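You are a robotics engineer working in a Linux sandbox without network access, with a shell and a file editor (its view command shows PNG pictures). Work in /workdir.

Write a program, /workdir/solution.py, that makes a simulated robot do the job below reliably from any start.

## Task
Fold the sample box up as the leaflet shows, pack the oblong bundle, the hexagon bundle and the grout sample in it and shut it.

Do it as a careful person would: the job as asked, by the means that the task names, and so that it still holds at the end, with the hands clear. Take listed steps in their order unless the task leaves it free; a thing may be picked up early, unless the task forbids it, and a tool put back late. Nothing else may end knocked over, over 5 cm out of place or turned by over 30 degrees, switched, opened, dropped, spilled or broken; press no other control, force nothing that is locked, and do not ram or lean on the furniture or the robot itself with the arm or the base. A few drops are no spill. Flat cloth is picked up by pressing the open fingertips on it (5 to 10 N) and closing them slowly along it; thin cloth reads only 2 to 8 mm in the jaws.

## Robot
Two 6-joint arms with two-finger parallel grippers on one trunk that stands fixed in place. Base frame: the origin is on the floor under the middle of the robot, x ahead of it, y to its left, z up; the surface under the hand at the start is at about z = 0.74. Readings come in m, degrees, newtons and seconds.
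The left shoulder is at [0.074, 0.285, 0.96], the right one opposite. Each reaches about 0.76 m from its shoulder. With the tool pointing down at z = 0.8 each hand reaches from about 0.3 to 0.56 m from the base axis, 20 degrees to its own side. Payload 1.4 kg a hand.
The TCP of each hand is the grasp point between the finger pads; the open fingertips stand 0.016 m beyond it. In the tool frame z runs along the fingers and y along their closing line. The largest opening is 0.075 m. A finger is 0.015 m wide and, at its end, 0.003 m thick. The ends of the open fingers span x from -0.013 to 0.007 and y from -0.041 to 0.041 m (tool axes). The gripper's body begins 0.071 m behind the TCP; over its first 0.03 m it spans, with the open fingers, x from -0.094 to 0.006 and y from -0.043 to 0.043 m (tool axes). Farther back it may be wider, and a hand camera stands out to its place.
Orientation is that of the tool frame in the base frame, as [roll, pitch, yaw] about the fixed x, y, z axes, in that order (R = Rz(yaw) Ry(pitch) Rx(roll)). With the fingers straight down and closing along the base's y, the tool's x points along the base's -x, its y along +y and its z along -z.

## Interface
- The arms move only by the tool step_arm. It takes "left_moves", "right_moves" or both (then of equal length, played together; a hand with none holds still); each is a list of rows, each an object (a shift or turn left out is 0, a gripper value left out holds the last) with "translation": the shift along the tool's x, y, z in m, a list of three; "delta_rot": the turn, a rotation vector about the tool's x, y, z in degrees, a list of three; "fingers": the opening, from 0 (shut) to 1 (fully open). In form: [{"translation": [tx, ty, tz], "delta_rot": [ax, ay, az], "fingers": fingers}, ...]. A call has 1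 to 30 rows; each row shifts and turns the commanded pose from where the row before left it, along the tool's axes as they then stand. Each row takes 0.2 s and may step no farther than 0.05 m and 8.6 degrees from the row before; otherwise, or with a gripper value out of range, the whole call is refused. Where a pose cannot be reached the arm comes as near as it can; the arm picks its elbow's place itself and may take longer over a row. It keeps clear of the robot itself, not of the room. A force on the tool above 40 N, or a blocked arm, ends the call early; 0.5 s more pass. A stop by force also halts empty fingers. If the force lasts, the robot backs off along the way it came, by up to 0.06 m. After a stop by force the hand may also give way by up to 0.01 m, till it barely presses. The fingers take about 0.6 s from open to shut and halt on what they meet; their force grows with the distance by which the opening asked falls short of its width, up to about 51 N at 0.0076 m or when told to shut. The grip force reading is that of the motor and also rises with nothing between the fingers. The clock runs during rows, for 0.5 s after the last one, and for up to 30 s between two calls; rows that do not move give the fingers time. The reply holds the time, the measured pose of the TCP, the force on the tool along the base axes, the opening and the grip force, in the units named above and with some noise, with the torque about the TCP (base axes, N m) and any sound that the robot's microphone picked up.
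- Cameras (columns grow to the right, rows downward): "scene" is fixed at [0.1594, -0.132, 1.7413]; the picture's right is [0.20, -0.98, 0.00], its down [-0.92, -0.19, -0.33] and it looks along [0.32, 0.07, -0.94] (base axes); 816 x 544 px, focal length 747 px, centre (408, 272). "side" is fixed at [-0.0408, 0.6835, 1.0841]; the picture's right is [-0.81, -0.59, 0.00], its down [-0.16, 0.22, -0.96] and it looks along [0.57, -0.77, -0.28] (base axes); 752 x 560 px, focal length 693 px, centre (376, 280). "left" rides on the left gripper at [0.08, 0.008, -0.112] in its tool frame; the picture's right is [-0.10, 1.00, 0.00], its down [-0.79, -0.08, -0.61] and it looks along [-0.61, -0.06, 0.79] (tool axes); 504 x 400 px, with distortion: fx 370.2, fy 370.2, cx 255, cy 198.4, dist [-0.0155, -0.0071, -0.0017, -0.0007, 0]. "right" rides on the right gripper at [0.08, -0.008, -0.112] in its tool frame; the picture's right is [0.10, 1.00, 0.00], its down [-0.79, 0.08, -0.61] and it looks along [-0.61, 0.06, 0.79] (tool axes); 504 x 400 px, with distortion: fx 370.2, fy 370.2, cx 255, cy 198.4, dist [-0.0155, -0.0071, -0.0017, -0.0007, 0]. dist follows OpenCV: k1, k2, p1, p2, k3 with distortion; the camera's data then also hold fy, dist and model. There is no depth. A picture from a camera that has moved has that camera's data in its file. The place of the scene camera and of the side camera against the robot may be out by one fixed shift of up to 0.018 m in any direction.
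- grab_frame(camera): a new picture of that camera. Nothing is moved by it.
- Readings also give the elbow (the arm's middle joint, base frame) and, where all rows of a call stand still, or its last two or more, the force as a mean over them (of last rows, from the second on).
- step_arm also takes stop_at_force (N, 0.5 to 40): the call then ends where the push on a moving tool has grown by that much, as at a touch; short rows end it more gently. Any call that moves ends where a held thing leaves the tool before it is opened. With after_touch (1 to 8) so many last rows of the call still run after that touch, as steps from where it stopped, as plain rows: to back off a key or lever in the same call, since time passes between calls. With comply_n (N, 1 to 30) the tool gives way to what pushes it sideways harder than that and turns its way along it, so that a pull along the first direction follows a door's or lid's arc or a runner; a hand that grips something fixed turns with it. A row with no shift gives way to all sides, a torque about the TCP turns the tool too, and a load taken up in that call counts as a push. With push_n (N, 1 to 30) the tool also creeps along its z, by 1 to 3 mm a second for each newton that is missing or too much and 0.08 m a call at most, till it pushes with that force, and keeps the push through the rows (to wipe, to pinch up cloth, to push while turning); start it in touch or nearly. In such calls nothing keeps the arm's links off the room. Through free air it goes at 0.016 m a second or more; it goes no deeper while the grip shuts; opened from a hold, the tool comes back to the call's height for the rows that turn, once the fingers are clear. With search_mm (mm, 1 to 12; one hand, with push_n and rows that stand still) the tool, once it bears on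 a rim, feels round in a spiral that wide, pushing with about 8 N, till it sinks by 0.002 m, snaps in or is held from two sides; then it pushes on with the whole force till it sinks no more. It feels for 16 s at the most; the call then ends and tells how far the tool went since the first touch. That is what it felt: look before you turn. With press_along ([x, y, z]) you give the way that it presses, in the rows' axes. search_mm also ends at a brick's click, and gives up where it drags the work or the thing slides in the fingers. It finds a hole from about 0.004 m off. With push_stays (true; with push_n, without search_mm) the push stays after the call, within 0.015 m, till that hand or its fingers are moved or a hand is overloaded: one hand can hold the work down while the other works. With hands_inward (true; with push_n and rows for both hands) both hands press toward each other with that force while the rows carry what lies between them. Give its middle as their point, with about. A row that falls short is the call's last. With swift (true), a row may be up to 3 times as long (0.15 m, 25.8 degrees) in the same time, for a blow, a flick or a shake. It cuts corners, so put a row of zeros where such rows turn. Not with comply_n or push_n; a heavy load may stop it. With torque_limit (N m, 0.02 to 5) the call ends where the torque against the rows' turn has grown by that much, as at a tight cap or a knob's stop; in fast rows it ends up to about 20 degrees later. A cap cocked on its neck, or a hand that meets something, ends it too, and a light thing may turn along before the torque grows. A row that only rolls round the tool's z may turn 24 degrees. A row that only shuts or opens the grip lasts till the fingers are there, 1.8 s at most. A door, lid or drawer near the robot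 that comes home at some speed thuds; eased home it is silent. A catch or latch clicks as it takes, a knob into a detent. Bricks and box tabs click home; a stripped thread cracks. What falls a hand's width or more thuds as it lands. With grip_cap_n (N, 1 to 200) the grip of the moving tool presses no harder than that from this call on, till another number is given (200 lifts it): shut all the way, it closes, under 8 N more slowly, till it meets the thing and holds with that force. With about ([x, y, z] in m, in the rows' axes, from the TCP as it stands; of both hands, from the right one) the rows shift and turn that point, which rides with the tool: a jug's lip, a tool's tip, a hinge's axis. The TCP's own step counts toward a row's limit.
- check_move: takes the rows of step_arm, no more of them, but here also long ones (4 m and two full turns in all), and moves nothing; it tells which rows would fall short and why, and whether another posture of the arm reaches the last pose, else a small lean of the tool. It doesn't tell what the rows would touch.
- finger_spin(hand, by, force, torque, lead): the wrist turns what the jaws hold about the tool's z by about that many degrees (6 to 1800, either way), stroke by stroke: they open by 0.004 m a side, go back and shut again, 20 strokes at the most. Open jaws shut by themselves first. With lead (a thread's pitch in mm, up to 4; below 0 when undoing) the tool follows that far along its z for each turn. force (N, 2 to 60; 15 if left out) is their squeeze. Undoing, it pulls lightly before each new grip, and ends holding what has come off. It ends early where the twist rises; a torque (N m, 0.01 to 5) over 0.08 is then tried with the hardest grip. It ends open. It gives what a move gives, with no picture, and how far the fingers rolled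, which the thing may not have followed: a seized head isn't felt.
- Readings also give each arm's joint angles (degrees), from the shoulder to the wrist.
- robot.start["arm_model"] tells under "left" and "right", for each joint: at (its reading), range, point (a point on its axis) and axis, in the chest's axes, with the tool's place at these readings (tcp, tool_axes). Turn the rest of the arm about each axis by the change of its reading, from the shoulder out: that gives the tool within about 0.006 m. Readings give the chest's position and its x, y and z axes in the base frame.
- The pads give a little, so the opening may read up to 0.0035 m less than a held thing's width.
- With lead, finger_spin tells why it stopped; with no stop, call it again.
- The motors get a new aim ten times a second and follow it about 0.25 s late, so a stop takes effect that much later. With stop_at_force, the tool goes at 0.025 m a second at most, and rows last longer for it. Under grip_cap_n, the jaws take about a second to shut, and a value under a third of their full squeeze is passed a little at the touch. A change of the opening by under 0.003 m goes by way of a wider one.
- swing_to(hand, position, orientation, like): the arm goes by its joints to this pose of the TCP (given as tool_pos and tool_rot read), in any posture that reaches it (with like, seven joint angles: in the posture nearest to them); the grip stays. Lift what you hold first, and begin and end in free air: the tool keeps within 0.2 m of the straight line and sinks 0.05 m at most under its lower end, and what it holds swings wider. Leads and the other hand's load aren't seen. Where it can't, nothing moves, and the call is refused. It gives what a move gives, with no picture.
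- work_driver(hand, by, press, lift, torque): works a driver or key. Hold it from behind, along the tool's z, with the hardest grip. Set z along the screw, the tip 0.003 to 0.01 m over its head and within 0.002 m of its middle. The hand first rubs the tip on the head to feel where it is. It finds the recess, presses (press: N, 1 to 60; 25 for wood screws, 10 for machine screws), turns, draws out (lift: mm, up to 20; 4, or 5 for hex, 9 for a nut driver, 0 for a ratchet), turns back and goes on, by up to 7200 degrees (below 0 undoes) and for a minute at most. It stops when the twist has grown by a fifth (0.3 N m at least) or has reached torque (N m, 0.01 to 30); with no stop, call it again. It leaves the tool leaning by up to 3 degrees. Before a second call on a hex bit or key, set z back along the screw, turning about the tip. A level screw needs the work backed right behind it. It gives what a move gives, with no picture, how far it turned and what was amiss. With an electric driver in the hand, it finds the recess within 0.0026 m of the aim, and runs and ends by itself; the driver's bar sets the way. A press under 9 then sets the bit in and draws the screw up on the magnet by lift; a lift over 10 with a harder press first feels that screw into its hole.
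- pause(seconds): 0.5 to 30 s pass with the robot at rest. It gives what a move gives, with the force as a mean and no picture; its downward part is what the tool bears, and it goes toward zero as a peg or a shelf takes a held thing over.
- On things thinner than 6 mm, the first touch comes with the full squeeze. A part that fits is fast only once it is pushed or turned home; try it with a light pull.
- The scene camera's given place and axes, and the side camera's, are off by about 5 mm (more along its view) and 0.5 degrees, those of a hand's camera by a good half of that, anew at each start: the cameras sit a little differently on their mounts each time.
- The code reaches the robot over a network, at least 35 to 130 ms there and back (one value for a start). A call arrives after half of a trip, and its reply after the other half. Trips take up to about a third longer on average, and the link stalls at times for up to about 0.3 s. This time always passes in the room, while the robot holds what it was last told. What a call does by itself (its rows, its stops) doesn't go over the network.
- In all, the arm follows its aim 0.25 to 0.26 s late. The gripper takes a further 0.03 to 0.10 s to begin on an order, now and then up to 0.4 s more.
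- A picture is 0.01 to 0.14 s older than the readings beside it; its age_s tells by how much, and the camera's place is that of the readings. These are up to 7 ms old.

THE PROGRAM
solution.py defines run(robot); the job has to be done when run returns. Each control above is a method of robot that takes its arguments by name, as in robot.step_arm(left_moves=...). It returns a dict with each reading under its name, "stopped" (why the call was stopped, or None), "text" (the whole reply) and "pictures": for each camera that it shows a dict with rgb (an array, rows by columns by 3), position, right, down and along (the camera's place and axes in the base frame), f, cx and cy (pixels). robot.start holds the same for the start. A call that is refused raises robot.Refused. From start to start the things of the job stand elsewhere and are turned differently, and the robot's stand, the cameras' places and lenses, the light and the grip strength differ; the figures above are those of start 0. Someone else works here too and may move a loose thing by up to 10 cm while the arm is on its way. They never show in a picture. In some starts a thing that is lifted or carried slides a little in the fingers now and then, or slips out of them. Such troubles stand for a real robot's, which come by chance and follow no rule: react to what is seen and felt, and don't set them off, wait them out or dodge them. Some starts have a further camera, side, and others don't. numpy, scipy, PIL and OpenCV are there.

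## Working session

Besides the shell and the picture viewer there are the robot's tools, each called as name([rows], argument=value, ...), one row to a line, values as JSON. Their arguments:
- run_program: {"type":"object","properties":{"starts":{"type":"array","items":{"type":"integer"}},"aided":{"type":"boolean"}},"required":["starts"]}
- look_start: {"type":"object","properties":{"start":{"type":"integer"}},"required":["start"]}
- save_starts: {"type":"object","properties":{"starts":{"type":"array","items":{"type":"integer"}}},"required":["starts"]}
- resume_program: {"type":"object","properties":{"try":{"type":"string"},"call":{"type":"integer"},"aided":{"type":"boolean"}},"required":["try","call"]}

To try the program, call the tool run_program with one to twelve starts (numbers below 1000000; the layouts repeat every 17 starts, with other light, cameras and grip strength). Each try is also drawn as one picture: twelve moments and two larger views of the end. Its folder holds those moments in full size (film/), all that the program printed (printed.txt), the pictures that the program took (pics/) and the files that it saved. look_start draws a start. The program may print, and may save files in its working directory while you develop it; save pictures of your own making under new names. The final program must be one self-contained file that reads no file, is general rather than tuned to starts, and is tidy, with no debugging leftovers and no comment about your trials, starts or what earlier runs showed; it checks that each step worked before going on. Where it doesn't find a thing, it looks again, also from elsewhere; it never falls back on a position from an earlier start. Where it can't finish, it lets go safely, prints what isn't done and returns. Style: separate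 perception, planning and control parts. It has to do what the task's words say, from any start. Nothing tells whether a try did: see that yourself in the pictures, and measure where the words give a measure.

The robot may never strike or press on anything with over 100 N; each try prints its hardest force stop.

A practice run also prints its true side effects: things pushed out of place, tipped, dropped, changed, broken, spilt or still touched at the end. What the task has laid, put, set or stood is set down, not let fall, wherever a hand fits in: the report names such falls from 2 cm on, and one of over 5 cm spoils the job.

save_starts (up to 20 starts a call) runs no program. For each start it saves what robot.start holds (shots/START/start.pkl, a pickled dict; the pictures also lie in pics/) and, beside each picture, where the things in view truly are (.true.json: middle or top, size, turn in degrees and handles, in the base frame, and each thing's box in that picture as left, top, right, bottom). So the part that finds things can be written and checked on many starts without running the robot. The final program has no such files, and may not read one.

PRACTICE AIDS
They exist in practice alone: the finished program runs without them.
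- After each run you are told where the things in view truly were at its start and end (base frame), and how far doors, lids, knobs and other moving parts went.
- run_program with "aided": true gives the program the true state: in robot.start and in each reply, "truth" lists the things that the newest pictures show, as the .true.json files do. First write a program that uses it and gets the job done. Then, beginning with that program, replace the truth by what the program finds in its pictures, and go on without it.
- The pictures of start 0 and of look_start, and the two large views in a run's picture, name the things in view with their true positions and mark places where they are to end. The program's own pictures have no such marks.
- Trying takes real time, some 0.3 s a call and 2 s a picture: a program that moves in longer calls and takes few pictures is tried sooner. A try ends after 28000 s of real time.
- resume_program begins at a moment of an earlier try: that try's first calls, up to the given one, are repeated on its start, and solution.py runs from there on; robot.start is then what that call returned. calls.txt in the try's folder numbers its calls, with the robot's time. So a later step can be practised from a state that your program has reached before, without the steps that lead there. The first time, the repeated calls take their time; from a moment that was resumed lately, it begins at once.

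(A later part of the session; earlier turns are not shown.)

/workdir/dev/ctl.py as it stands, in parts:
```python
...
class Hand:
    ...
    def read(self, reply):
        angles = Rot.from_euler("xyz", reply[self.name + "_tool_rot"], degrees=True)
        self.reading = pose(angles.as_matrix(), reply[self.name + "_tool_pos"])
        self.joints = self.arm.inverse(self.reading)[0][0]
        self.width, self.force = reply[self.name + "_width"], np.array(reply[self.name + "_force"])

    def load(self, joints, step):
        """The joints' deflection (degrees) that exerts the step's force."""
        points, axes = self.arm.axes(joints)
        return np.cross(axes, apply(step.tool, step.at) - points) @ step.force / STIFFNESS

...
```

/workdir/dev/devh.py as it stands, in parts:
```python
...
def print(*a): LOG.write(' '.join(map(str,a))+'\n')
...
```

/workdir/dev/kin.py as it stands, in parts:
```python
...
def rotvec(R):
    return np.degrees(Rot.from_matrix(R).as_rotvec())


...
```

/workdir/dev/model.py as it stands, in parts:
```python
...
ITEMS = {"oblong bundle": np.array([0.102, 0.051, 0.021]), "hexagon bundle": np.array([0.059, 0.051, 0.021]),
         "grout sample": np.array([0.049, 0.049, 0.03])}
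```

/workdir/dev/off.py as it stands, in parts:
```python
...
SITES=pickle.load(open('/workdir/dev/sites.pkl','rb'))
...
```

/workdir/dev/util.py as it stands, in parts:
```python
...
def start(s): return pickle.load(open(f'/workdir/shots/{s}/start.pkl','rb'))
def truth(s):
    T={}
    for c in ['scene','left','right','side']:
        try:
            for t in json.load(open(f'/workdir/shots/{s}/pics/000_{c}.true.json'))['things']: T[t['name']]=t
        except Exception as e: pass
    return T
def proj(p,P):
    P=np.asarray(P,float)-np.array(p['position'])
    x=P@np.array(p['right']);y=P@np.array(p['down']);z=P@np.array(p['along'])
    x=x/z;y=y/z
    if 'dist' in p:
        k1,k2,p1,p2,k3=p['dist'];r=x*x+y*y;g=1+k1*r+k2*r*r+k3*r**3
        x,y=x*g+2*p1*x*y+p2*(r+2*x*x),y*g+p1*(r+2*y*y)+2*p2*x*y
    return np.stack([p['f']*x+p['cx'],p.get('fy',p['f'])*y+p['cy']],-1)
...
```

```bash
cd /workdir; cat dev/see.py dev/place.py
```

```text
# ----------------------------------------------------------------------------- perception

TABLE, CELL = 0.74, 0.005
GRID = np.stack(np.broadcast_arrays(*np.meshgrid(np.arange(0, 1.0, CELL), np.arange(-0.7, 0.8, CELL)), TABLE), -1)


class View:
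    """One picture with its camera's data. 'tint' is log(red/blue): high on card, low on the table."""

    def __init__(self, name, picture, joints=None, cast=0.0):
        self.name, self.joints, self.rgb = name, joints, picture["rgb"]
        axes = np.array([picture[k] for k in ("right", "down", "along")], float).T
        self.given = pose(Rot.from_matrix(axes).as_matrix(), picture["position"])
        self.f, self.centre = picture["f"], np.array([picture["cx"], picture["cy"]]) - 0.5
        self.focal = np.array([self.f, picture.get("fy", self.f)])
        self.dist = np.array(picture.get("dist", np.zeros(5)), float)
        self.size = np.array(self.rgb.shape[1::-1])
        smooth = cv2.GaussianBlur(self.rgb.astype(np.float32), (0, 0), 0.7)
        self.warmth = smooth[..., 0] - smooth[..., 2]
        self.tint = np.log(smooth[..., 0] + 12) - np.log(smooth[..., 2] + 12) - cast
        self.light = np.log(smooth.mean(2) + 12)

    def cast(self):
        """The camera's colour cast: how far card and table together lie off their usual tints."""
        lit = self.tint[self.light > 4.3]
        usual = [np.median(part) - tint for part, tint in ((lit[lit > 0.24], 0.4), (lit[lit < -0.22], -0.41))
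                 if len(part) > 3000]
        return float(np.mean(usual)) if usual else 0.0

    def project(self, camera, points):
        local = (np.asarray(points, float) - camera[:3, 3]) @ camera[:3, :3]
        xy = np.clip(local[..., :2] / np.maximum(local[..., 2:], 1e-3), -1.5, 1.5)
        x, y = xy[..., 0], xy[..., 1]
        k1, k2, p1, p2, k3 = self.dist
        r = x * x + y * y
        gain = 1 + r * (k1 + r * (k2 + r * k3))
        bent = np.stack([x * gain + 2 * p1 * x * y + p2 * (r + 2 * x * x),
                         y * gain + p1 * (r + 2 * y * y) + 2 * p2 * x * y], -1)
        return bent * self.focal + self.centre, local[..., 2]

    def rays(self, camera, pixels):
        K = np.array([[self.focal[0], 0, self.centre[0]], [0, self.focal[1], self.centre[1]], [0, 0, 1]])
        xy = cv2.undistortPoints(np.asarray(pixels, float).reshape(-1, 1, 2), K, self.dist).reshape(-1, 2)
        return np.column_stack([xy, np.ones(len(xy))]) @ camera[:3, :3].T

    def holds(self, pixels, border=3):
        return ((pixels > border) & (pixels < self.size - 1 - border)).all(-1)

    @staticmethod
    def sample(image, pixels, outside=np.nan):
        pixels = np.asarray(pixels, np.float32)
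        return cv2.remap(image, pixels[..., 0], pixels[..., 1], cv2.INTER_LINEAR,
                         borderMode=cv2.BORDER_CONSTANT, borderValue=outside)


class Edges:
    """Points along all the edges of the blank's panels."""

    def __init__(self, spacing=0.004):
        self.names = list(PANELS)
        rings = [(i, PANELS[n][3]) for i, n in enumerate(self.names)] + [(0, s[::-1]) for s in SLOTS]
        rows = []
        for panel, ring in rings:
            for a, b in zip(ring, np.roll(ring, -1, 0)):
                count = int(np.linalg.norm(b - a) / spacing)
                t = unit(b - a + 1e-12)
                rows += [(panel, *(a + (b - a) * (i + 0.5) / count), t[1], -t[0]) for i in range(count)]
        rows = np.array(rows)
        self.panel, self.point, self.out = rows[:, 0].astype(int), rows[:, 1:3], rows[:, 3:5]
        self.hulls = []
        for name in self.names:
            hull = cv2.convexHull(np.float32(PANELS[name][3]))[:, 0].astype(float)
            normal = unit(np.roll(hull, -1, 0) - hull)[:, ::-1] * [1, -1]
            self.hulls.append((normal, (normal * hull).sum(1)))
        beyond = self.point + 0.0007 * self.out
        self.neighbour = np.full(len(rows), -1)
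        for i in range(len(self.names)):
            self.neighbour[self.inside(i, beyond) & (self.panel != i)] = i
        self.carried_by = {}
        for crease in CREASES:
            family = {crease}
            for name, (parent, *_) in PANELS.items():
                if parent in family:
                    family.add(name)
            self.carried_by[crease] = np.array([n in family for n in self.names])

    def inside(self, panel, points, margin=0.0):
        normal, offset = self.hulls[panel]
        return (points @ normal.T - offset < margin).all(-1)

    def first_hits(self, frames, eye, targets, skip=None):
        """For rays from the eye through the targets: the first panel met (or -1) and at what share of the way."""
        share, which = np.full(len(targets), np.inf), np.full(len(targets), -1)
        for i, frame in enumerate(frames):
            back = inv(frame)
            e, d = apply(back, eye), (targets - eye) @ back[:3, :3].T
            for z in (0.0, CARD):
                s = (z - e[2]) / np.where(np.abs(d[:, 2]) < 1e-9, 1e-9, d[:, 2])
                at = e[:2] + s[:, None] * d[:, :2]
                hit = (s > 0) & (s < share) & self.inside(i, at)
                if skip is not None:
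                    hit &= skip != i
                share[hit], which[hit] = s[hit], i
        return which, share


EDGES = Edges()


class Belief:
    """Gaussian estimate (mm, degrees) of the box's place, its creases and the errors of arms and cameras."""

    PLAY = np.array([0.4, 0.3, 0.5, 0.7, 0.9, 0.7])

    def __init__(self, arms, mounts):
        self.arms, self.mounts = arms, mounts
        spreads = {"box": [300, 300, 90]}
        spreads.update({crease: [0.2] for crease in CREASES})
        spreads.update({camera: [12, 12, 12, 0.6, 0.6, 0.6] for camera in ("scene", "side")})
        for hand in HANDS:
            spreads.update({hand + " offset": [1.5, 2, 2, 3.5, 3.5, 4], hand + " play": self.PLAY,
                            hand + " mount": [1.7, 1.7, 1.7, 0.3, 0.3, 0.3]})
        self.part, count = {}, 0
        for name, spread in spreads.items():
            self.part[name] = slice(count, count + len(spread))
            count += len(spread)
        self.mean = np.zeros(count)
        self.cov = np.diag(np.concatenate(list(spreads.values())) ** 2.0)
        for hand in HANDS:
            along = np.r_[3.6 * mounts[hand][:3, 2], 0, 0, 0]
            self.cov[self.part[hand + " mount"], self.part[hand + " mount"]] += np.outer(along, along)

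    def get(self, name, x=None):
        return (self.mean if x is None else x)[self.part[name]]

    def spread(self, name):
        return np.sqrt(np.diag(self.cov)[self.part[name]])

    def reset(self, name, value, spread):
        s = self.part[name]
        self.mean[s], self.cov[s, :], self.cov[:, s] = value, 0, 0
        self.cov[s, s] = np.diag(np.broadcast_to(spread, s.stop - s.start) ** 2.0)

    def loosen(self, name, spread):
        s = self.part[name]
        self.cov[s, s] += np.diag(np.broadcast_to(spread, s.stop - s.start) ** 2.0)

    def arm_moved(self, hand, kept):
        s = self.part[hand + " play"]
        self.mean[s] *= kept
        self.cov[s, :] *= kept
        self.cov[:, s] *= kept
        self.loosen(hand + " play", self.PLAY * np.sqrt(1 - kept ** 2))

    def box(self, x=None):
        px, py, yaw = self.get("box", x)
        return pose(turn(Z, yaw), [px / 1000, py / 1000, TABLE])

    def angle(self, crease):
        return float(self.get(crease)[0])

    def angles(self, x=None):
        return {crease: float(self.get(crease, x)[0]) for crease in CREASES}

    def frames(self, x=None):
        box = self.box(x)
        return [box @ frame for frame in panel_frames(self.angles(x)).values()]

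    def joint_error(self, hand, x=None):
        return self.get(hand + " offset", x) + self.get(hand + " play", x)

    def camera(self, view, x=None):
        if view.name not in HANDS:
            fix = self.get(view.name, x)
            return pose(cv2.Rodrigues(np.radians(fix[3:]))[0] @ view.given[:3, :3], view.given[:3, 3] + fix[:3] / 1000)
        return self.arms[view.name].forward(view.joints + self.joint_error(view.name, x)) @ self.mount(view.name, x)

    def mount(self, hand, x=None):
        fix, given = self.get(hand + " mount", x), self.mounts[hand]
        return pose(cv2.Rodrigues(np.radians(fix[3:]))[0] @ given[:3, :3], given[:3, 3] + fix[:3] / 1000)

    def slopes(self, view, x, points, pulls, panels):
        """How each residual changes with the estimate, given how it changes ('pulls') as its point moves."""
        J = np.zeros((len(points), len(x)))
        moment = np.cross(points, pulls)

        def spin(origin, axes):
            return np.radians(moment @ axes.T + pulls @ np.cross(origin, axes).T)

        if panels is not None:
            J[:, self.part["box"]] = np.column_stack([pulls[:, :2] / 1000, spin(self.box(x)[:3, 3], Z[None])])
            frames = dict(zip(PANELS, self.frames(x)))
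            for crease in CREASES:
                _, point, axis, _ = PANELS[crease]
                turning = spin(apply(frames[crease], [*point, CARD / 2]), (frames[crease][:3, :3] @ axis)[None])
                J[:, self.part[crease]] = turning * EDGES.carried_by[crease][panels, None]
        eye = self.camera(view, x)[:3, 3]
        if view.name in HANDS:
            arm, joints = self.arms[view.name], view.joints + self.joint_error(view.name, x)
            J[:, self.part[view.name + " offset"]] = J[:, self.part[view.name + " play"]] = -spin(*arm.axes(joints))
            axes = arm.forward(joints)[:3, :3].T
            J[:, self.part[view.name + " mount"]] = -np.column_stack([pulls @ axes.T / 1000, spin(eye, axes)])
        else:
            J[:, self.part[view.name]] = -np.column_stack([pulls / 1000, spin(eye, np.eye(3))])
        return J

    def solve(self, x, J, residual, weight):
        """One Gauss-Newton step from x against the prior; gives the new estimate and its covariance."""
        prior = np.linalg.inv(self.cov)
        cov = np.linalg.inv(prior + (J.T * weight) @ J)
        return x - cov @ (prior @ (x - self.mean) + J.T @ (weight * residual)), (cov + cov.T) / 2

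    def surprise(self, x):
        return float((x - self.mean) @ np.linalg.solve(self.cov, x - self.mean))


class Outline:
    """The edges of the box that a view should show, for one estimate."""

    def __init__(self, belief, view, x, hidden=None):
        camera, frames = belief.camera(view, x), np.array(belief.frames(x))
        eye, F = camera[:3, 3], frames[EDGES.panel]
        local = np.einsum("nji,nj->ni", F[:, :3, :3], eye - F[:, :3, 3])
        cut_seen = ((local[:, :2] - EDGES.point) * EDGES.out).sum(1) > 0
        height = np.where(cut_seen == (local[:, 2] > CARD / 2), 0.0, CARD)
        carry = lambda v: np.einsum("nij,nj->ni", F[:, :3, :3], v)
        points = carry(at_height(EDGES.point, height)) + F[:, :3, 3]
        along = carry(at_height(EDGES.out[:, ::-1] * [-1, 1], 0))
        across = unit(np.cross(along, points - eye))
        middle = carry(at_height(EDGES.point - 0.002 * EDGES.out, CARD / 2)) + F[:, :3, 3]
        across *= np.sign(((points - middle) * across).sum(1))[:, None]
        pixels, depth = view.project(camera, points)
        step = view.project(camera, points + 0.001 * along)[0] - pixels
        keep = view.holds(pixels, -30) & (depth > 0.03) & (np.linalg.norm(step, axis=1) > 0.3 * view.f * 0.001 / depth)
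        if hidden is not None:
            keep[keep] &= ~hidden(eye, points[keep])
        index = np.flatnonzero(keep)
        share = EDGES.first_hits(frames, eye, points[index] + 0.0003 * across[index], EDGES.panel[index])[1]
        index = index[share > 1 - 0.002 / depth[index]]
        self.index, self.points, self.pixels, self.panel = index, points[index], pixels[index], EDGES.panel[index]
        self.scale = view.f * 0.001 / depth[index]
        normal = unit(step[index][:, ::-1] * [1, -1])
        moved = view.project(camera, self.points + 0.001 * across[index])[0] - self.pixels
        self.normal = normal * np.sign((moved * normal).sum(1))[:, None]
        self.pulls = across[index] * np.abs((moved * normal).sum(1))[:, None] * 1000
        reach = np.maximum(0.0025, 0.003 / self.scale)[:, None]
        self.behind, share = EDGES.first_hits(frames, eye, self.points + reach * across[index], self.panel)
        self.gap = (share - 1) * depth[index]
        self.rim = self.behind < 0
        self.density = np.linalg.norm(step[index], axis=1) * 4


def find_rims(view, outline, reach):
    """Along each edge point's normal, the offset (px) to the nearest step from card to table."""
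    span = int(np.ceil(reach.max())) + 3
    s = np.arange(-span, span + 0.01, 0.5)
    line = outline.pixels[:, None] + outline.normal[:, None] * s[None, :, None]
    warmth, tint = view.sample(view.warmth, line), view.sample(view.tint, line)
    drop = np.where((tint[:, :-12] > 0.15) & (tint[:, 12:] < -0.12), warmth[:, 5:-7] - warmth[:, 7:-5], 0)
    return best_peaks(np.nan_to_num(drop), s[6:-6], reach, 4)


def best_peaks(strength, s, reach, least):
    peak = np.zeros(strength.shape, bool)
    peak[:, 1:-1] = (strength[:, 1:-1] >= strength[:, :-2]) & (strength[:, 1:-1] > strength[:, 2:])
    score = strength * (peak & (strength > least) & (np.abs(s) <= reach[:, None])) * np.exp(-(s / reach[:, None]) ** 2)
    i, k = np.arange(len(score)), np.clip(score.argmax(1), 1, len(s) - 2)
    a, b, c = strength[i, k - 1], strength[i, k], strength[i, k + 1]
    offset = s[k] + np.clip((a - c) / np.minimum(a - 2 * b + c, -1e-6), -1, 1) * (s[1] - s[0]) / 2
    return offset, score[i, k] > 0


def refine(belief, view, x, reaches, hidden):
    """Pull the box's edges onto the picture's, searching ever nearer; gives estimate, covariance and support."""
    cov, support = belief.cov, 0.0
    for reach in reaches:
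        outline = Outline(belief, view, x, hidden)
        if len(outline.index) < 5:
            break
        J = belief.slopes(view, x, outline.points, outline.pulls, outline.panel)
        offset, found = find_rims(view, outline, np.full(len(J), float(reach)))
        found &= outline.rim
        noise = 1.2 + 0.5 * outline.scale + 0.25 * reach
        base = found * np.minimum(1, outline.density / 5) / noise ** 2
        left = offset
        for width in (0.6 * reach, 0.3 * reach, 0.2 * reach):
            new, cov = belief.solve(x, J, -offset, base / (1 + (left / max(width, 0.7)) ** 2))
            left = offset - J @ (new - x)
        x, support = new, float((found * np.minimum(1, outline.density / 5) * (np.abs(left) < 1.0)).sum())
    return x, cov, support


def rough_guesses(belief, view, hidden, count=3, trials=1500):
    """Estimates drawn from the belief under which the box's outline best parts card from table."""
    outline = Outline(belief, view, belief.mean, hidden)
    rim = np.flatnonzero(outline.rim)
    if len(rim) < 10:
        return []
    rim = rim[::max(1, len(rim) // 150)]
    points, camera = outline.points[rim], belief.camera(view)
    depth = (points - camera[:3, 3]) @ camera[:3, 2]
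    flow = []
    for k in (0, 1):
        slope = (outline.pixels[rim, k] - view.centre[k]) / view.f
        pulls = view.f * (camera[:3, k] - slope[:, None] * camera[:3, 2]) / depth[:, None]
        flow.append(belief.slopes(view, belief.mean, points, pulls, outline.panel[rim]))
    flow = np.stack(flow, -1)
    root = np.linalg.cholesky(belief.cov)
    doubt = np.sqrt((np.einsum("nxk,xy->nyk", flow, root) ** 2).sum((1, 2))).mean()
    if doubt < 3:
        return []
    kind = (view.tint > 0.2).astype(np.float32) - (view.tint < -0.15)
    random, guesses = np.random.default_rng(0), np.zeros((1, len(root)))
    for shrink in (1.0, 0.4, 0.15):
        gap = max(2.0, 0.3 * doubt * shrink)
        blurred = cv2.GaussianBlur(kind, (0, 0), gap / 2)
        draws = guesses[random.integers(len(guesses), size=trials)] + shrink * random.normal(size=(trials, len(root)))
        pixels = outline.pixels[rim] + np.einsum("nxk,tx->tnk", flow, draws @ root.T)
        inner, outer = (view.sample(blurred, pixels + s * gap * outline.normal[rim], 0) for s in (-1, 1))
        guesses = draws[np.argsort(-np.minimum(inner, -outer).clip(0).sum(1))[:12]]
    return list(belief.mean + guesses[:count] @ root.T)


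def fit_box(belief, view, hidden=None, least=25):
    """Update the belief from one view. Tells whether enough of the box's edges were matched."""
    starts = [belief.mean] + rough_guesses(belief, view, hidden)
    fits = [refine(belief, view, x, (14, 9, 6, 4, 3), hidden) for x in starts]
    x, cov, support = max(fits, key=lambda fit: fit[2] - 0.5 * belief.surprise(fit[0]))
    if support - 0.5 * belief.surprise(x) < least:
        return False
    belief.mean, belief.cov = x, cov
    return True


def fit_fingers(belief, view, width):
    """Find where a hand's camera truly sits from the outline of its open fingers."""
    hand, part = view.name, belief.part[view.name + " mount"]
    share = (np.arange(24)[:, None, None] + 0.5) / 24
    points = (FINGER[:-1] + share * np.diff(FINGER, axis=0))[:, [0, 1, 3, 4]].reshape(-1, 3) + [0, width / 2, 0]
    along = np.tile(unit(np.diff(FINGER, axis=0))[[0, 1, 3, 4]], (24, 1))
    points, along = (np.vstack([v, v * [1, -1, 1]]) for v in (points, along))
    mirror = np.repeat([-1, 1], len(points) // 2)[:, None]
    brightness = np.exp(1.5 * view.light)

    def match(x):
        for reach in (10, 5, 2.5, 2.5):
            mount = belief.mount(hand, x)
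            pixels = view.project(mount, points)[0]
            normal = mirror * unit(view.project(mount, points + 0.001 * along)[0] - pixels)[:, ::-1] * [1, -1]
            s = np.arange(-reach - 2, reach + 2.01, 0.5)
            line = view.sample(brightness, pixels[:, None] + normal[:, None] * s[:, None], 0)
            rise = (line[:, 2:] - line[:, :-2]) / (line.max(1, keepdims=True) + 200)
            offset, found = best_peaks(rise, s[1:-1], np.full(len(line), reach), 0.08)
            J = np.zeros((len(points), len(x)))
            for k in range(part.start, part.stop):
                nudged = belief.mount(hand, x + 0.01 * (np.arange(len(x)) == k))
                J[:, k] = ((view.project(nudged, points)[0] - pixels) * normal).sum(1) / 0.01
            left = offset
            for _ in range(3):
                new, cov = belief.solve(x, J, -offset, found / (1 + (3 * left / reach) ** 2))
                left = offset - J @ (new - x)
            x = new
        return np.mean(found & (np.abs(left) < 0.7)), x, cov

    starts = np.tile(belief.mean, (9, 1))
    starts[:, part.start:part.start + 2] += [(a, b) for a in (0, -4, 4) for b in (0, -4, 4)]
    support, x, cov = max(map(match, starts), key=lambda fit: fit[0])
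    if support > 0.6:
        belief.mean, belief.cov = x, cov
    return support


def top_view(view, camera, image, height, step, outside=0):
    """The image laid onto a level plane in front of the robot; rows follow y, columns x."""
    xs, ys = np.arange(0.0, 0.95, step), np.arange(-0.65, 0.75, step)
    grid = np.stack([*np.meshgrid(xs, ys), np.full((len(ys), len(xs)), height)], -1)
    return view.sample(image, view.project(camera, grid)[0], outside), grid


def find_blank(belief, view):
    """Search the whole table for the flat blank; gives (x mm, y mm, yaw) and the share of it that was seen."""
    step, half = 0.005, 76
    tint, grid = top_view(view, belief.camera(view), view.tint, TABLE, step)
    kind = np.pad((tint > 0.25).astype(np.float32) - (tint < -0.15), half)
    best = (-np.inf, None)
    for yaw in range(-180, 180, 3):
        shape = np.zeros((2 * half + 1,) * 2, np.uint8)
        for *_, ring in PANELS.values():
            cv2.fillPoly(shape, [np.int32(16 * (ring @ turn(Z, yaw)[:2, :2].T / step + half))], 1, shift=4)
        pattern = 2.0 * shape - cv2.dilate(shape, np.ones((9, 9)))
        score = cv2.matchTemplate(kind, np.float32(pattern), cv2.TM_CCORR) / np.abs(pattern).sum()
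        at = np.unravel_index(score.argmax(), score.shape)
        best = max(best, (score[at], (*(1000 * grid[at][:2]), yaw)), key=lambda b: b[0])
    return best[1], best[0]


LEAFLET = (0.193, 0.42, 0.265)


def best_fit(kind, rings, around, yaws):
    """Lay a pattern of weighted outlines over a map, at every place and turn; gives its score and its pose."""
    half = int(max(np.linalg.norm(ring, axis=1).max() for ring, _ in rings) / CELL) + 2
    padded, best = np.pad(np.float32(kind), half), (-np.inf, None)
    for yaw in yaws:
        pattern = np.zeros((2 * half + 1,) * 2, np.float32)
        for ring, weight in rings:
            cv2.fillPoly(pattern, [np.int32(16 * (ring @ turn(Z, yaw)[:2, :2].T / CELL + half))], weight, shift=4)
        score = np.where(around, cv2.matchTemplate(padded, pattern, cv2.TM_CCORR) / np.abs(pattern).sum(), -1)
        at = np.unravel_index(score.argmax(), score.shape)
        best = max(best, (score[at], pose(turn(Z, yaw), GRID[at])), key=lambda fit: fit[0])
    return best


def rectangle(x0, x1, y0, y1):
    return np.array([(x0, y0), (x1, y0), (x1, y1), (x0, y1)], float)


def find_site(belief, views):
    """The outline of the table and the pose of the leaflet (x from its front foot to the back), or None."""
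    blue, pale = np.zeros((2, *GRID.shape[:2]), bool)
    for view in views:
        pixels, depth = view.project(belief.camera(view), GRID)
        tint, light = (view.sample(image, pixels) for image in (view.tint, view.light))
        blue |= (depth > 0) & (tint < -0.27) & (light > 4.0)
        pale |= (depth > 0) & (tint > -0.16) & (light > 4.3)
    local = apply(inv(belief.box()), GRID.reshape(-1, 3))[:, :2]
    blank = np.any([EDGES.inside(i, local, 0.008) for i in range(len(PANELS))], 0).reshape(blue.shape)
    blue = cv2.morphologyEx(np.uint8(blue), cv2.MORPH_OPEN, np.ones((3, 3))) > 0
    labels = cv2.connectedComponents(cv2.dilate(np.uint8(blue | blank), np.ones((5, 5))))[1]
    blue &= labels == labels[blank][0]
    table = cv2.convexHull(np.float32(GRID[blue][:, :2]))[:, 0].astype(float)
    half = LEAFLET[1] / 2
    rings = [(rectangle(-0.03, 0.06, -half - 0.05, half + 0.05), 1), (rectangle(0, 0.06, -half, half), -1)]
    near = np.linalg.norm(GRID - belief.box()[:3, 3], axis=2) < 0.42
    score, leaflet = best_fit(np.where(blue | blank, 1, -1.0 * pale), rings, near, range(-80, 81, 2))
    return table, (leaflet if score > 0.5 else None), score, blue, pale
```

View /workdir/start0/pics/000_scene.png

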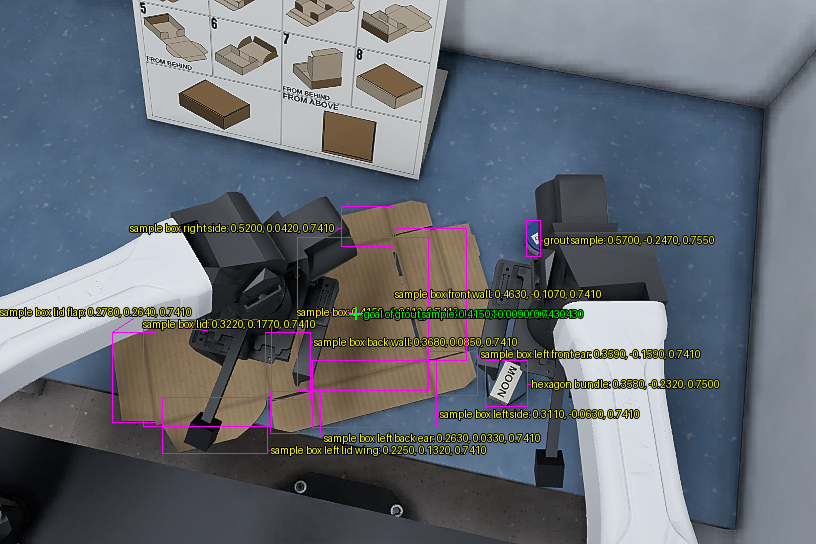

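```bash
cd /workdir; cat > /tmp/a.py <<'E'
import pickle,numpy as np
d=pickle.load(open('/tmp/map1.pkl','rb'))
names=list(dict.fromkeys(k[0] for k in d))
for n in names:
    print(n)
    for x in (.43,.39,.35,.31):
        print(' %.2f'%x,' | '.join(' '.join((lambda v:'  -' if not np.isfinite(sum(v)) else '%3.1f'%sum(v))(d[n,x,y,w]) for y in (.08,0,-.08,-.16)) for w in(-20,0,20,45)))
E
python3 /tmp/a.py
```

```text
near
 0.43 2.1 2.0 1.1 1.5 | 2.1 2.8 2.8 3.2 | 1.2 2.0 1.9 2.6 | 1.0 1.0 1.0 1.8
 0.39   - 1.3 1.7 2.4 |   -   -   -   - | 2.0 1.2 3.3 3.7 | 0.7 0.6 0.6 1.5
 0.35   -   -   -   - |   -   -   -   - |   -   -   -   - | 1.2 1.3 0.7 1.6
 0.31   -   -   -   - |   -   -   -   - |   -   -   -   - | 1.9 1.8 1.3 2.3
far
 0.43   -   -   - 4.5 |   -   -   -   - |   -   -   -   - | 1.0 0.7 1.2   -
 0.39   - 2.0 1.5 2.2 |   -   -   - 4.0 | 1.7 2.1   - 3.4 | 0.8 0.8 0.9 1.4
 0.35 1.7 1.6 1.3 1.0 | 2.1 3.6 2.0 3.0 | 1.2 2.0 1.6 2.1 | 1.0 0.9 0.6 0.9
 0.31 1.2 1.1 1.6 1.7 | 2.0 2.6 2.5 2.6 | 1.9 1.6 1.2 1.6 | 1.2 1.2 0.6 0.6
near front ear
 0.43   - 3.2 1.5 1.1 | 1.4 1.0 0.8 0.5 | 1.2 0.5 0.5 0.5 | 1.0 0.6 0.6 0.6
 0.39   -   - 1.4 1.2 | 1.3 1.2 0.9 0.5 | 0.9 0.6 0.5 0.6 | 0.8 0.7 0.7 0.7
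 0.35   -   -   -   - | 1.4 1.7 1.2 1.0 | 1.0 0.7 0.7 0.7 | 0.8 0.8 0.8 0.8
 0.31   -   -   -   - |   -   -   -   - | 1.2 0.8 0.9 0.8 | 1.1 2.3 1.3 0.8
near back ear
 0.43 0.5 0.5 1.1 1.1 | 0.6 0.8 1.4 1.8 | 1.2 1.4   -   - |   -   - 1.1 1.6
 0.39 0.5 0.5 0.9 1.2 | 0.8 0.9 1.2 1.9 | 1.8 2.0   -   - |   -   -   -   -
 0.35 0.6 0.7 0.9 1.6 | 1.1 1.1 1.2 2.9 |   -   -   -   - |   -   -   -   -
 0.31 1.0 0.9 1.2 1.7 |   -   -   -   - |   -   -   -   - |   -   -   -   -
far front ear
 0.43   - 1.8 1.2 0.9 |   -   - 1.3 1.3 |   -   -   - 2.2 |   -   -   -   -
 0.39   - 2.1 1.1 1.0 |   - 1.1 0.9 0.9 |   - 1.9 1.4 1.4 |   -   -   - 2.8
 0.35   - 2.0 1.2 0.9 | 1.7 0.9 0.9 0.9 |   - 1.3 1.2 1.3 |   -   - 1.9 1.8
 0.31   -   - 1.5 0.9 | 1.4 1.0 0.9 1.0 | 1.3 0.9 1.1 1.3 |   - 3.0 2.4 2.2
far back ear
 0.43   -   -   -   - | 1.3   -   -   - | 1.2 1.6   -   - |   -   -   -   -
 0.39 1.4 1.9   -   - | 0.9 1.1   -   - | 1.2 2.0   -   - |   -   -   -   -
 0.35 1.2 1.3   -   - | 1.0 1.0 1.7   - | 1.4 1.9   -   - |   -   -   -   -
 0.31 1.1 0.9 1.4   - | 1.0 1.0 1.4   - | 1.5   -   -   - |   -   -   -   -
front
 0.43 1.9   -   -   - | 1.6 1.5   -   - |   - 1.5   -   - |   -   - 2.7 3.6
 0.39 2.1 1.4 1.9   - |   - 1.4 1.9   - | 1.5   -   -   - |   - 1.8   -   -
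 0.35   -   -   -   - | 1.9 2.1 2.4   - | 1.4 2.0   - 2.6 | 1.6   -   - 2.0
 0.31   -   -   -   - |   -   -   -   - | 1.4 1.2   -   - |   -   -   -   -
roll
 0.43 0.6 0.6 0.7 1.6 | 0.8 0.8 0.7 1.0 | 1.3 0.5 0.9 1.5 |   - 2.4 1.9 2.7
 0.39 0.6 0.6 0.6 0.8 | 0.8 0.8 0.3 0.8 | 0.8 0.2 0.3 0.9 | 1.8 1.2 0.8 1.1
 0.35 1.3 1.3 1.2 1.4 | 0.8 0.4 0.7 0.9 | 0.2 0.2 0.6 0.6 | 1.3 0.7 1.1 1.1
 0.31   -   -   -   - | 0.5 0.8 0.8 0.4 | 0.7 0.6 1.1 1.1 | 1.1 1.0 1.1 1.3
near wing
 0.43   - 3.9   -   - | 2.5 1.7 1.6 1.0 |   -   -   -   - |   -   -   -   -
 0.39 4.1 3.2 2.9 1.5 |   -   - 2.3 1.8 |   -   -   -   - |   -   -   -   -
 0.35   - 4.8 1.9 1.1 |   -   -   -   - |   -   -   -   - |   -   -   -   -
 0.31   -   -   - 2.6 |   -   -   -   - |   -   -   -   - |   -   -   -   -
far wing
 0.43   -   -   -   - |   -   -   -   - |   - 1.0 0.8 0.8 | 1.8 1.5 1.1 1.2
 0.39   -   -   -   - |   - 4.0 3.1   - | 3.6 1.6 1.0 0.8 | 2.8 2.6 2.5 2.5
 0.35   -   -   -   - |   - 3.0 2.1 2.6 | 3.2 2.4 1.9 1.8 |   -   -   -   -
 0.31   - 3.6 2.8   - |   - 2.8 1.7 1.9 | 5.0 4.0 4.2   - |   -   -   -   -
flap
 0.43   -   - 1.5 0.7 |   - 1.9 0.6 0.4 |   - 0.8 0.9 0.6 |   -   -   -   -
 0.39   -   - 1.0 0.6 |   - 1.4 0.4 0.4 | 4.1 1.9 0.7 1.1 |   -   -   -   -
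 0.35   - 2.1 0.6 0.5 |   - 0.9 0.5 0.6 |   -   -   -   - |   -   -   -   -
 0.31   - 1.3 0.6 0.8 |   - 1.5 0.7 1.1 |   -   -   -   - |   -   -   -   -
lid
 0.43 1.4 0.8 0.9 1.1 | 1.7 1.2 2.7   - | 3.8   -   -   - |   -   -   -   -
 0.39 0.7 0.8 0.9 1.1 | 1.8 1.1 2.9   - | 4.2   -   -   - |   -   -   -   -
 0.35 0.8 0.8 1.0 1.1 | 1.4 1.4 4.0   - |   -   -   -   - |   -   -   -   -
 0.31 1.1 0.9 1.2 1.1 | 2.4 3.5   -   - |   -   -   -   - |   -   -   -   -
back
 0.43   -   -   -   - |   - 2.1   - 1.8 |   - 1.4 1.6 1.9 | 4.2 3.0 2.1 2.0
 0.39   -   -   - 1.9 |   - 2.2   -   - | 1.6 1.4 1.8 2.4 |   - 2.9 2.8   -
 0.35   -   -   -   - |   -   -   -   - | 1.8   -   - 3.0 |   -   -   -   -
 0.31   -   -   -   - |   -   -   -   - |   -   -   -   - |   -   -   -   -
shut
 0.43 0.9 0.8 0.9 0.8 | 0.7 0.7 1.0 0.9 | 0.7 0.6 1.0 0.8 | 0.9 0.8 0.8 1.5
 0.39 0.9 1.0 0.9 1.0 | 0.9 0.9 0.7 0.7 | 0.6 0.6 0.7 0.9 | 0.8 0.8 0.7 0.8
 0.35 1.1 0.7 0.8 0.7 | 0.7 0.7 0.8 1.1 | 0.6 0.6 0.6 0.8 | 0.7 0.7 0.7 0.7
 0.31 1.1 1.7 1.7 1.0 | 0.7 0.7 0.6 0.7 | 0.6 0.7 0.6 0.6 | 1.6 0.8 0.8 0.9
```

```bash
cd /workdir; cat dev/draw.py dev/util.py; cat > /tmp/a.py <<'E'
exec(open('/workdir/dev/off.py').read())
for s in range(17):
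    T=truth(s);t,l=SITES[s]
    print(s,' '.join('%s(%.2f,%.2f,%d)'%(k[0],*T[k]['centre'][:2],T[k]['yaw']) for k in ITEMS),'leaf',(l[:2,3]*100).round(),round(rotvec(l[:3,:3])[2]))
E
python3 /tmp/a.py
```

```text
exec(open('/workdir/dev/off.py').read())
def panel(sc,title,boxes=None,S=330):
    im=np.full((330,380,3),255,np.uint8)
    P=lambda p:np.int32(np.stack([190-(np.array(p)[...,1]-0.05)*S,320-np.array(p)[...,0]*S],-1))
    cv2.fillPoly(im,[P(sc.table)],(250,225,200))
    cv2.fillPoly(im,[P(apply(sc.leaflet,at_height(rectangle(0,LEAFLET[0],-.21,.21),0)))],(150,150,150))
    cv2.fillPoly(im,[P(rectangle(-.1,.172,-.45,.45))],(90,90,90))
    for k,(B,ang) in enumerate(boxes or [(sc.box,sc.angles)]):
        F=panel_frames(ang)
        for n,(*_,ring) in PANELS.items(): cv2.polylines(im,[P(apply(B@F[n],at_height(ring,0)))],True,[(0,90,180),(0,0,255),(200,0,200),(200,100,0),(0,0,0),(0,200,200)][k%6])
    for n,T in sc.things.items():
        a,b=ITEMS[n][:2]/2;cv2.fillPoly(im,[P(apply(T,at_height(rectangle(-a,a,-b,b),0)))],(0,140,0))
    for h in HANDS: cv2.circle(im,tuple(P(BASES[h]).tolist()),int(.48*S),(0,0,0))
    cv2.putText(im,title,(4,14),0,.5,(0,0,255));return im
def sheet(ims,cols=5):
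    ims=ims+[np.zeros_like(ims[0])]*(-len(ims)%cols);cv2.imwrite('/tmp/m.png',np.vstack([np.hstack(ims[i:i+cols]) for i in range(0,len(ims),cols)]))
if __name__=='__main__': sheet([panel(scene0(s),str(s)) for s in range(17)])
import json,pickle,numpy as np,cv2
from PIL import Image
def start(s): return pickle.load(open(f'/workdir/shots/{s}/start.pkl','rb'))
def truth(s):
    T={}
    for c in ['scene','left','right','side']:
        try:
            for t in json.load(open(f'/workdir/shots/{s}/pics/000_{c}.true.json'))['things']: T[t['name']]=t
        except Exception as e: pass
    return T
def proj(p,P):
    P=np.asarray(P,float)-np.array(p['position'])
    x=P@np.array(p['right']);y=P@np.array(p['down']);z=P@np.array(p['along'])
    x=x/z;y=y/z
    if 'dist' in p:
        k1,k2,p1,p2,k3=p['dist'];r=x*x+y*y;g=1+k1*r+k2*r*r+k3*r**3
        x,y=x*g+2*p1*x*y+p2*(r+2*x*x),y*g+p1*(r+2*y*y)+2*p2*x*y
    return np.stack([p['f']*x+p['cx'],p.get('fy',p['f'])*y+p['cy']],-1)
def ortho(p,c,yaw,ext,res=0.0005,z=0.743):
    u=np.arange(ext[0],ext[1],res);v=np.arange(ext[3],ext[2],-res)
    U,V=np.meshgrid(u,v);a=np.radians(yaw)
    P=np.stack([c[0]+U*np.cos(a)-V*np.sin(a),c[1]+U*np.sin(a)+V*np.cos(a),np.full(U.shape,z)],-1)
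    q=proj(p,P).astype(np.float32)
    return cv2.remap(p['rgb'],q[...,0],q[...,1],cv2.INTER_CUBIC)
0 o(0.44,-0.36,-12) h(0.36,-0.23,76) g(0.57,-0.25,-47) leaf [64. 16.] 0
1 o(0.65,-0.33,0) h(0.41,-0.14,158) g(0.62,-0.15,9) leaf [69. 10.] 2
2 o(0.38,-0.22,-109) h(0.68,-0.16,31) g(0.30,-0.13,171) leaf [62. 13.] 0
3 o(0.38,-0.19,-127) h(0.24,-0.06,60) g(0.50,-0.12,-17) leaf [58. 25.] -6
4 o(0.37,-0.22,160) h(0.32,-0.11,167) g(0.61,-0.17,133) leaf [52. 11.] 6
5 o(0.66,0.04,-24) h(0.57,-0.10,142) g(0.53,-0.17,129) leaf [57. 26.] 52
6 o(0.54,-0.26,-61) h(0.38,-0.21,-151) g(0.60,-0.15,53) leaf [63. 13.] 0
7 o(0.39,-0.29,-101) h(0.46,-0.17,74) g(0.52,-0.30,31) leaf [64.  7.] -6
8 o(0.49,-0.14,-123) h(0.32,-0.14,14) g(0.52,-0.25,-102) leaf [64. 17.] 4
9 o(0.42,-0.29,106) h(0.31,-0.20,2) g(0.70,-0.18,122) leaf [62. 11.] 2
10 o(0.48,-0.24,25) h(0.31,-0.15,164) g(0.25,0.01,98) leaf [59. 19.] 0
11 o(0.49,-0.23,-14) h(0.33,-0.14,58) g(0.68,-0.19,-45) leaf [64. 10.] 2
12 o(0.55,-0.12,-170) h(0.39,-0.10,-179) g(0.48,-0.21,151) leaf [68. 19.] 2
13 o(0.42,-0.36,164) h(0.40,-0.26,23) g(0.69,-0.23,172) leaf [67. 11.] 0
14 o(0.44,-0.38,-168) h(0.42,-0.22,-175) g(0.46,-0.14,-177) leaf [57.  4.] 0
15 o(0.29,-0.27,-34) h(0.47,-0.24,-144) g(0.25,-0.16,117) leaf [60. 14.] 0
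16 o(0.53,-0.09,-17) h(0.62,-0.03,105) g(0.29,-0.09,103) leaf [47. 26.] 34
```

```bash
cd /workdir; python3 dev/draw.py
```

```text
(no output)
```

View /tmp/m.png

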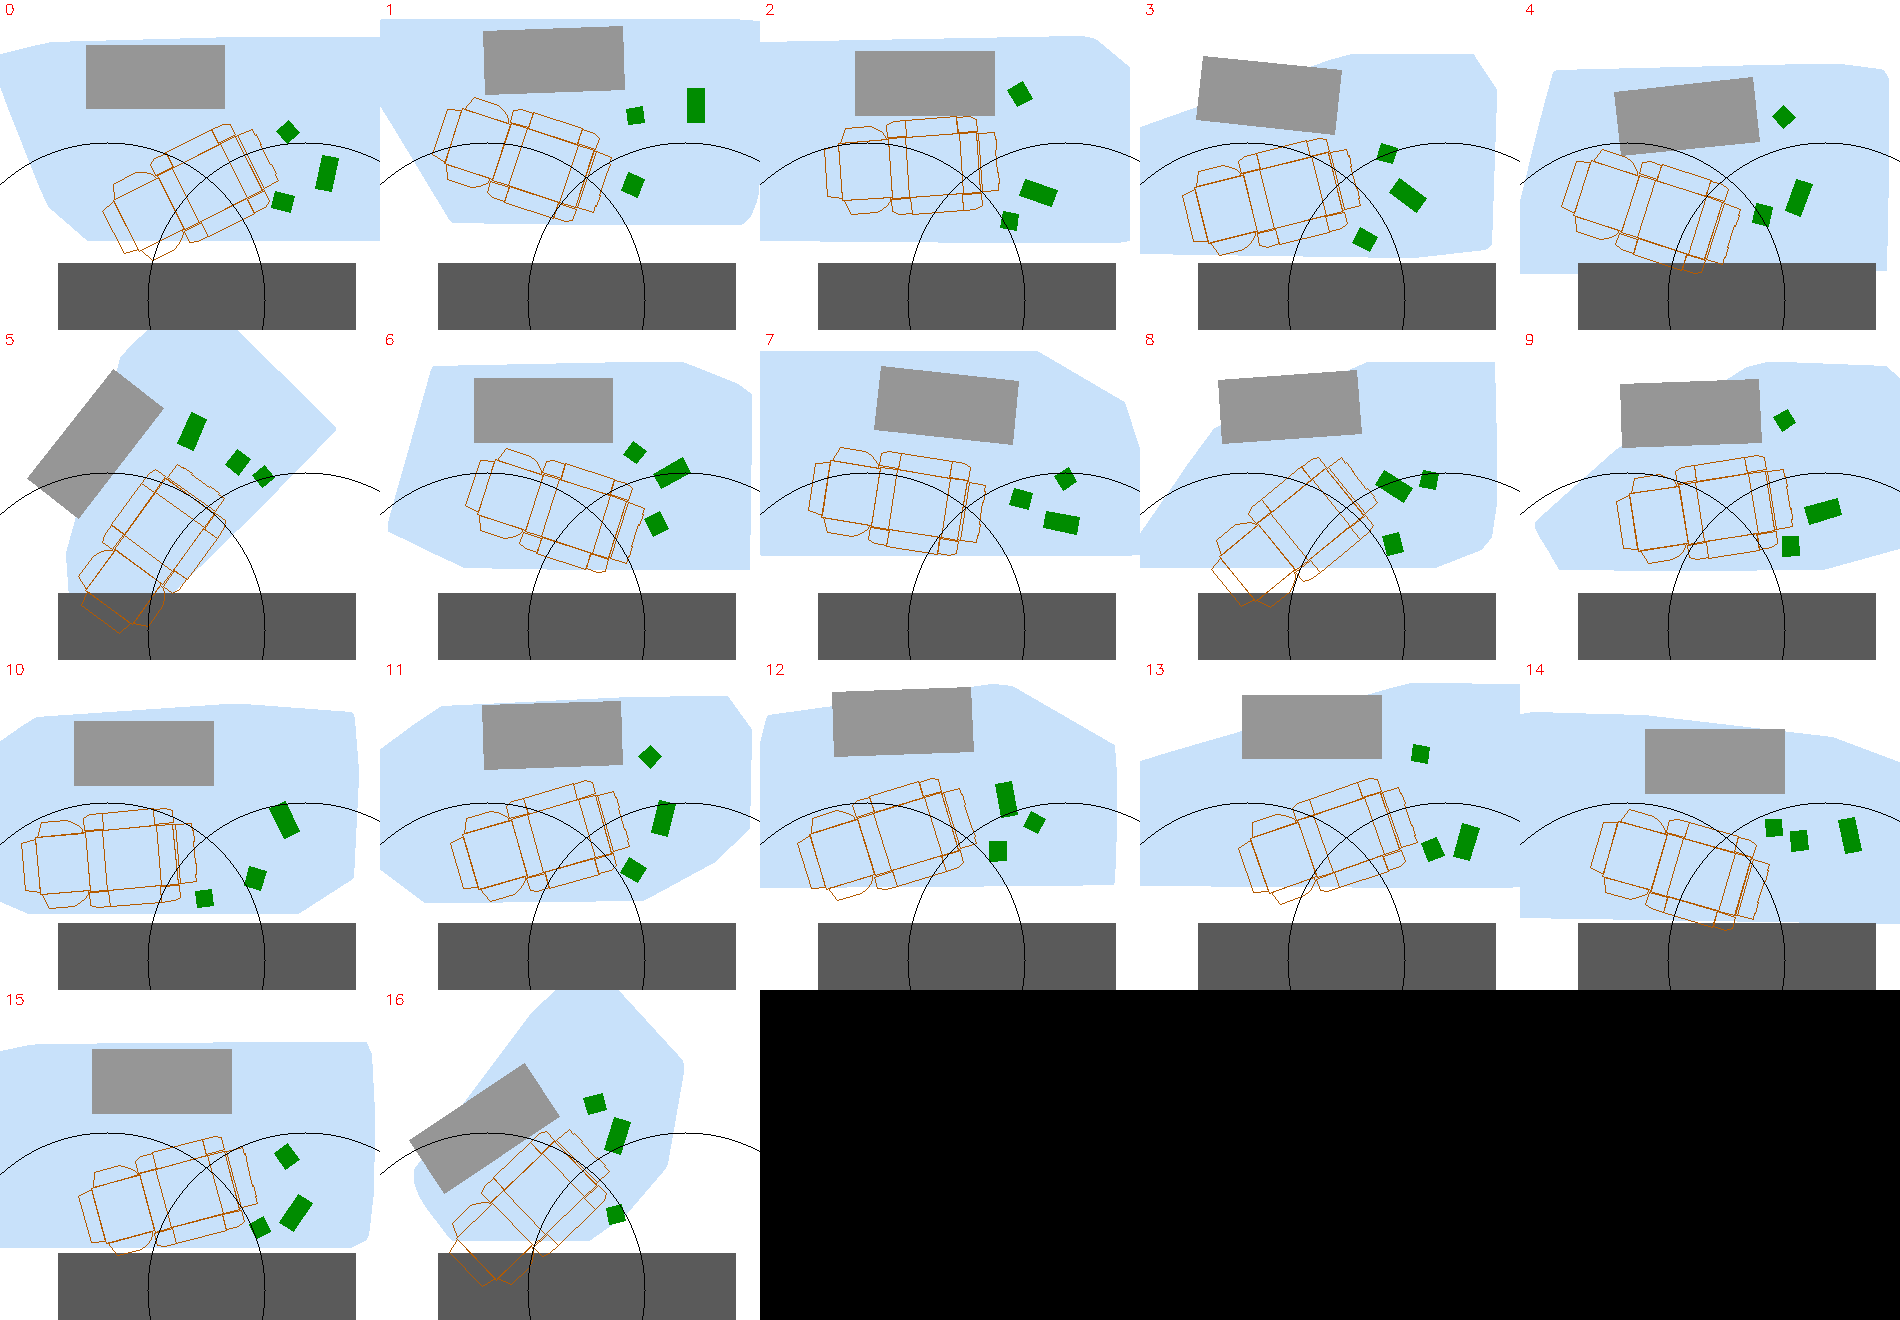

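```bash
cd /workdir; ls shots | tr '\n' ' '; cat > /tmp/a.py <<'E'
exec(open('/workdir/dev/off.py').read())
rows=[]
for cam in ('scene','right'):
  for k in ITEMS:
    ims=[]
    for s in range(17):
        p=start(s)['pictures'][cam]
        T={t['name']:t for t in json.load(open(f'/workdir/shots/{s}/pics/000_{cam}.true.json'))['things']}
        if k not in T: continue
        c=proj(p,T[k]['centre']);d=(np.array(T[k]['centre'])-p['position'])@np.array(p['along']);r=p['f']*.065/d
        M=np.array([[75/r,0,75-c[0]*75/r],[0,75/r,75-c[1]*75/r]])
        ims.append(cv2.warpAffine(p['rgb'],M,(150,150),flags=cv2.INTER_CUBIC))
    ims=(ims+[np.zeros((150,150,3),np.uint8)]*12)[:12];rows.append(np.hstack(ims))
cv2.imwrite('/tmp/m.png',np.vstack(rows)[...,::-1])
E
python3 /tmp/a.py
```

```text
0 1 10 11 12 13 14 15 16 2 3 4 5 6 7 8 9 
```

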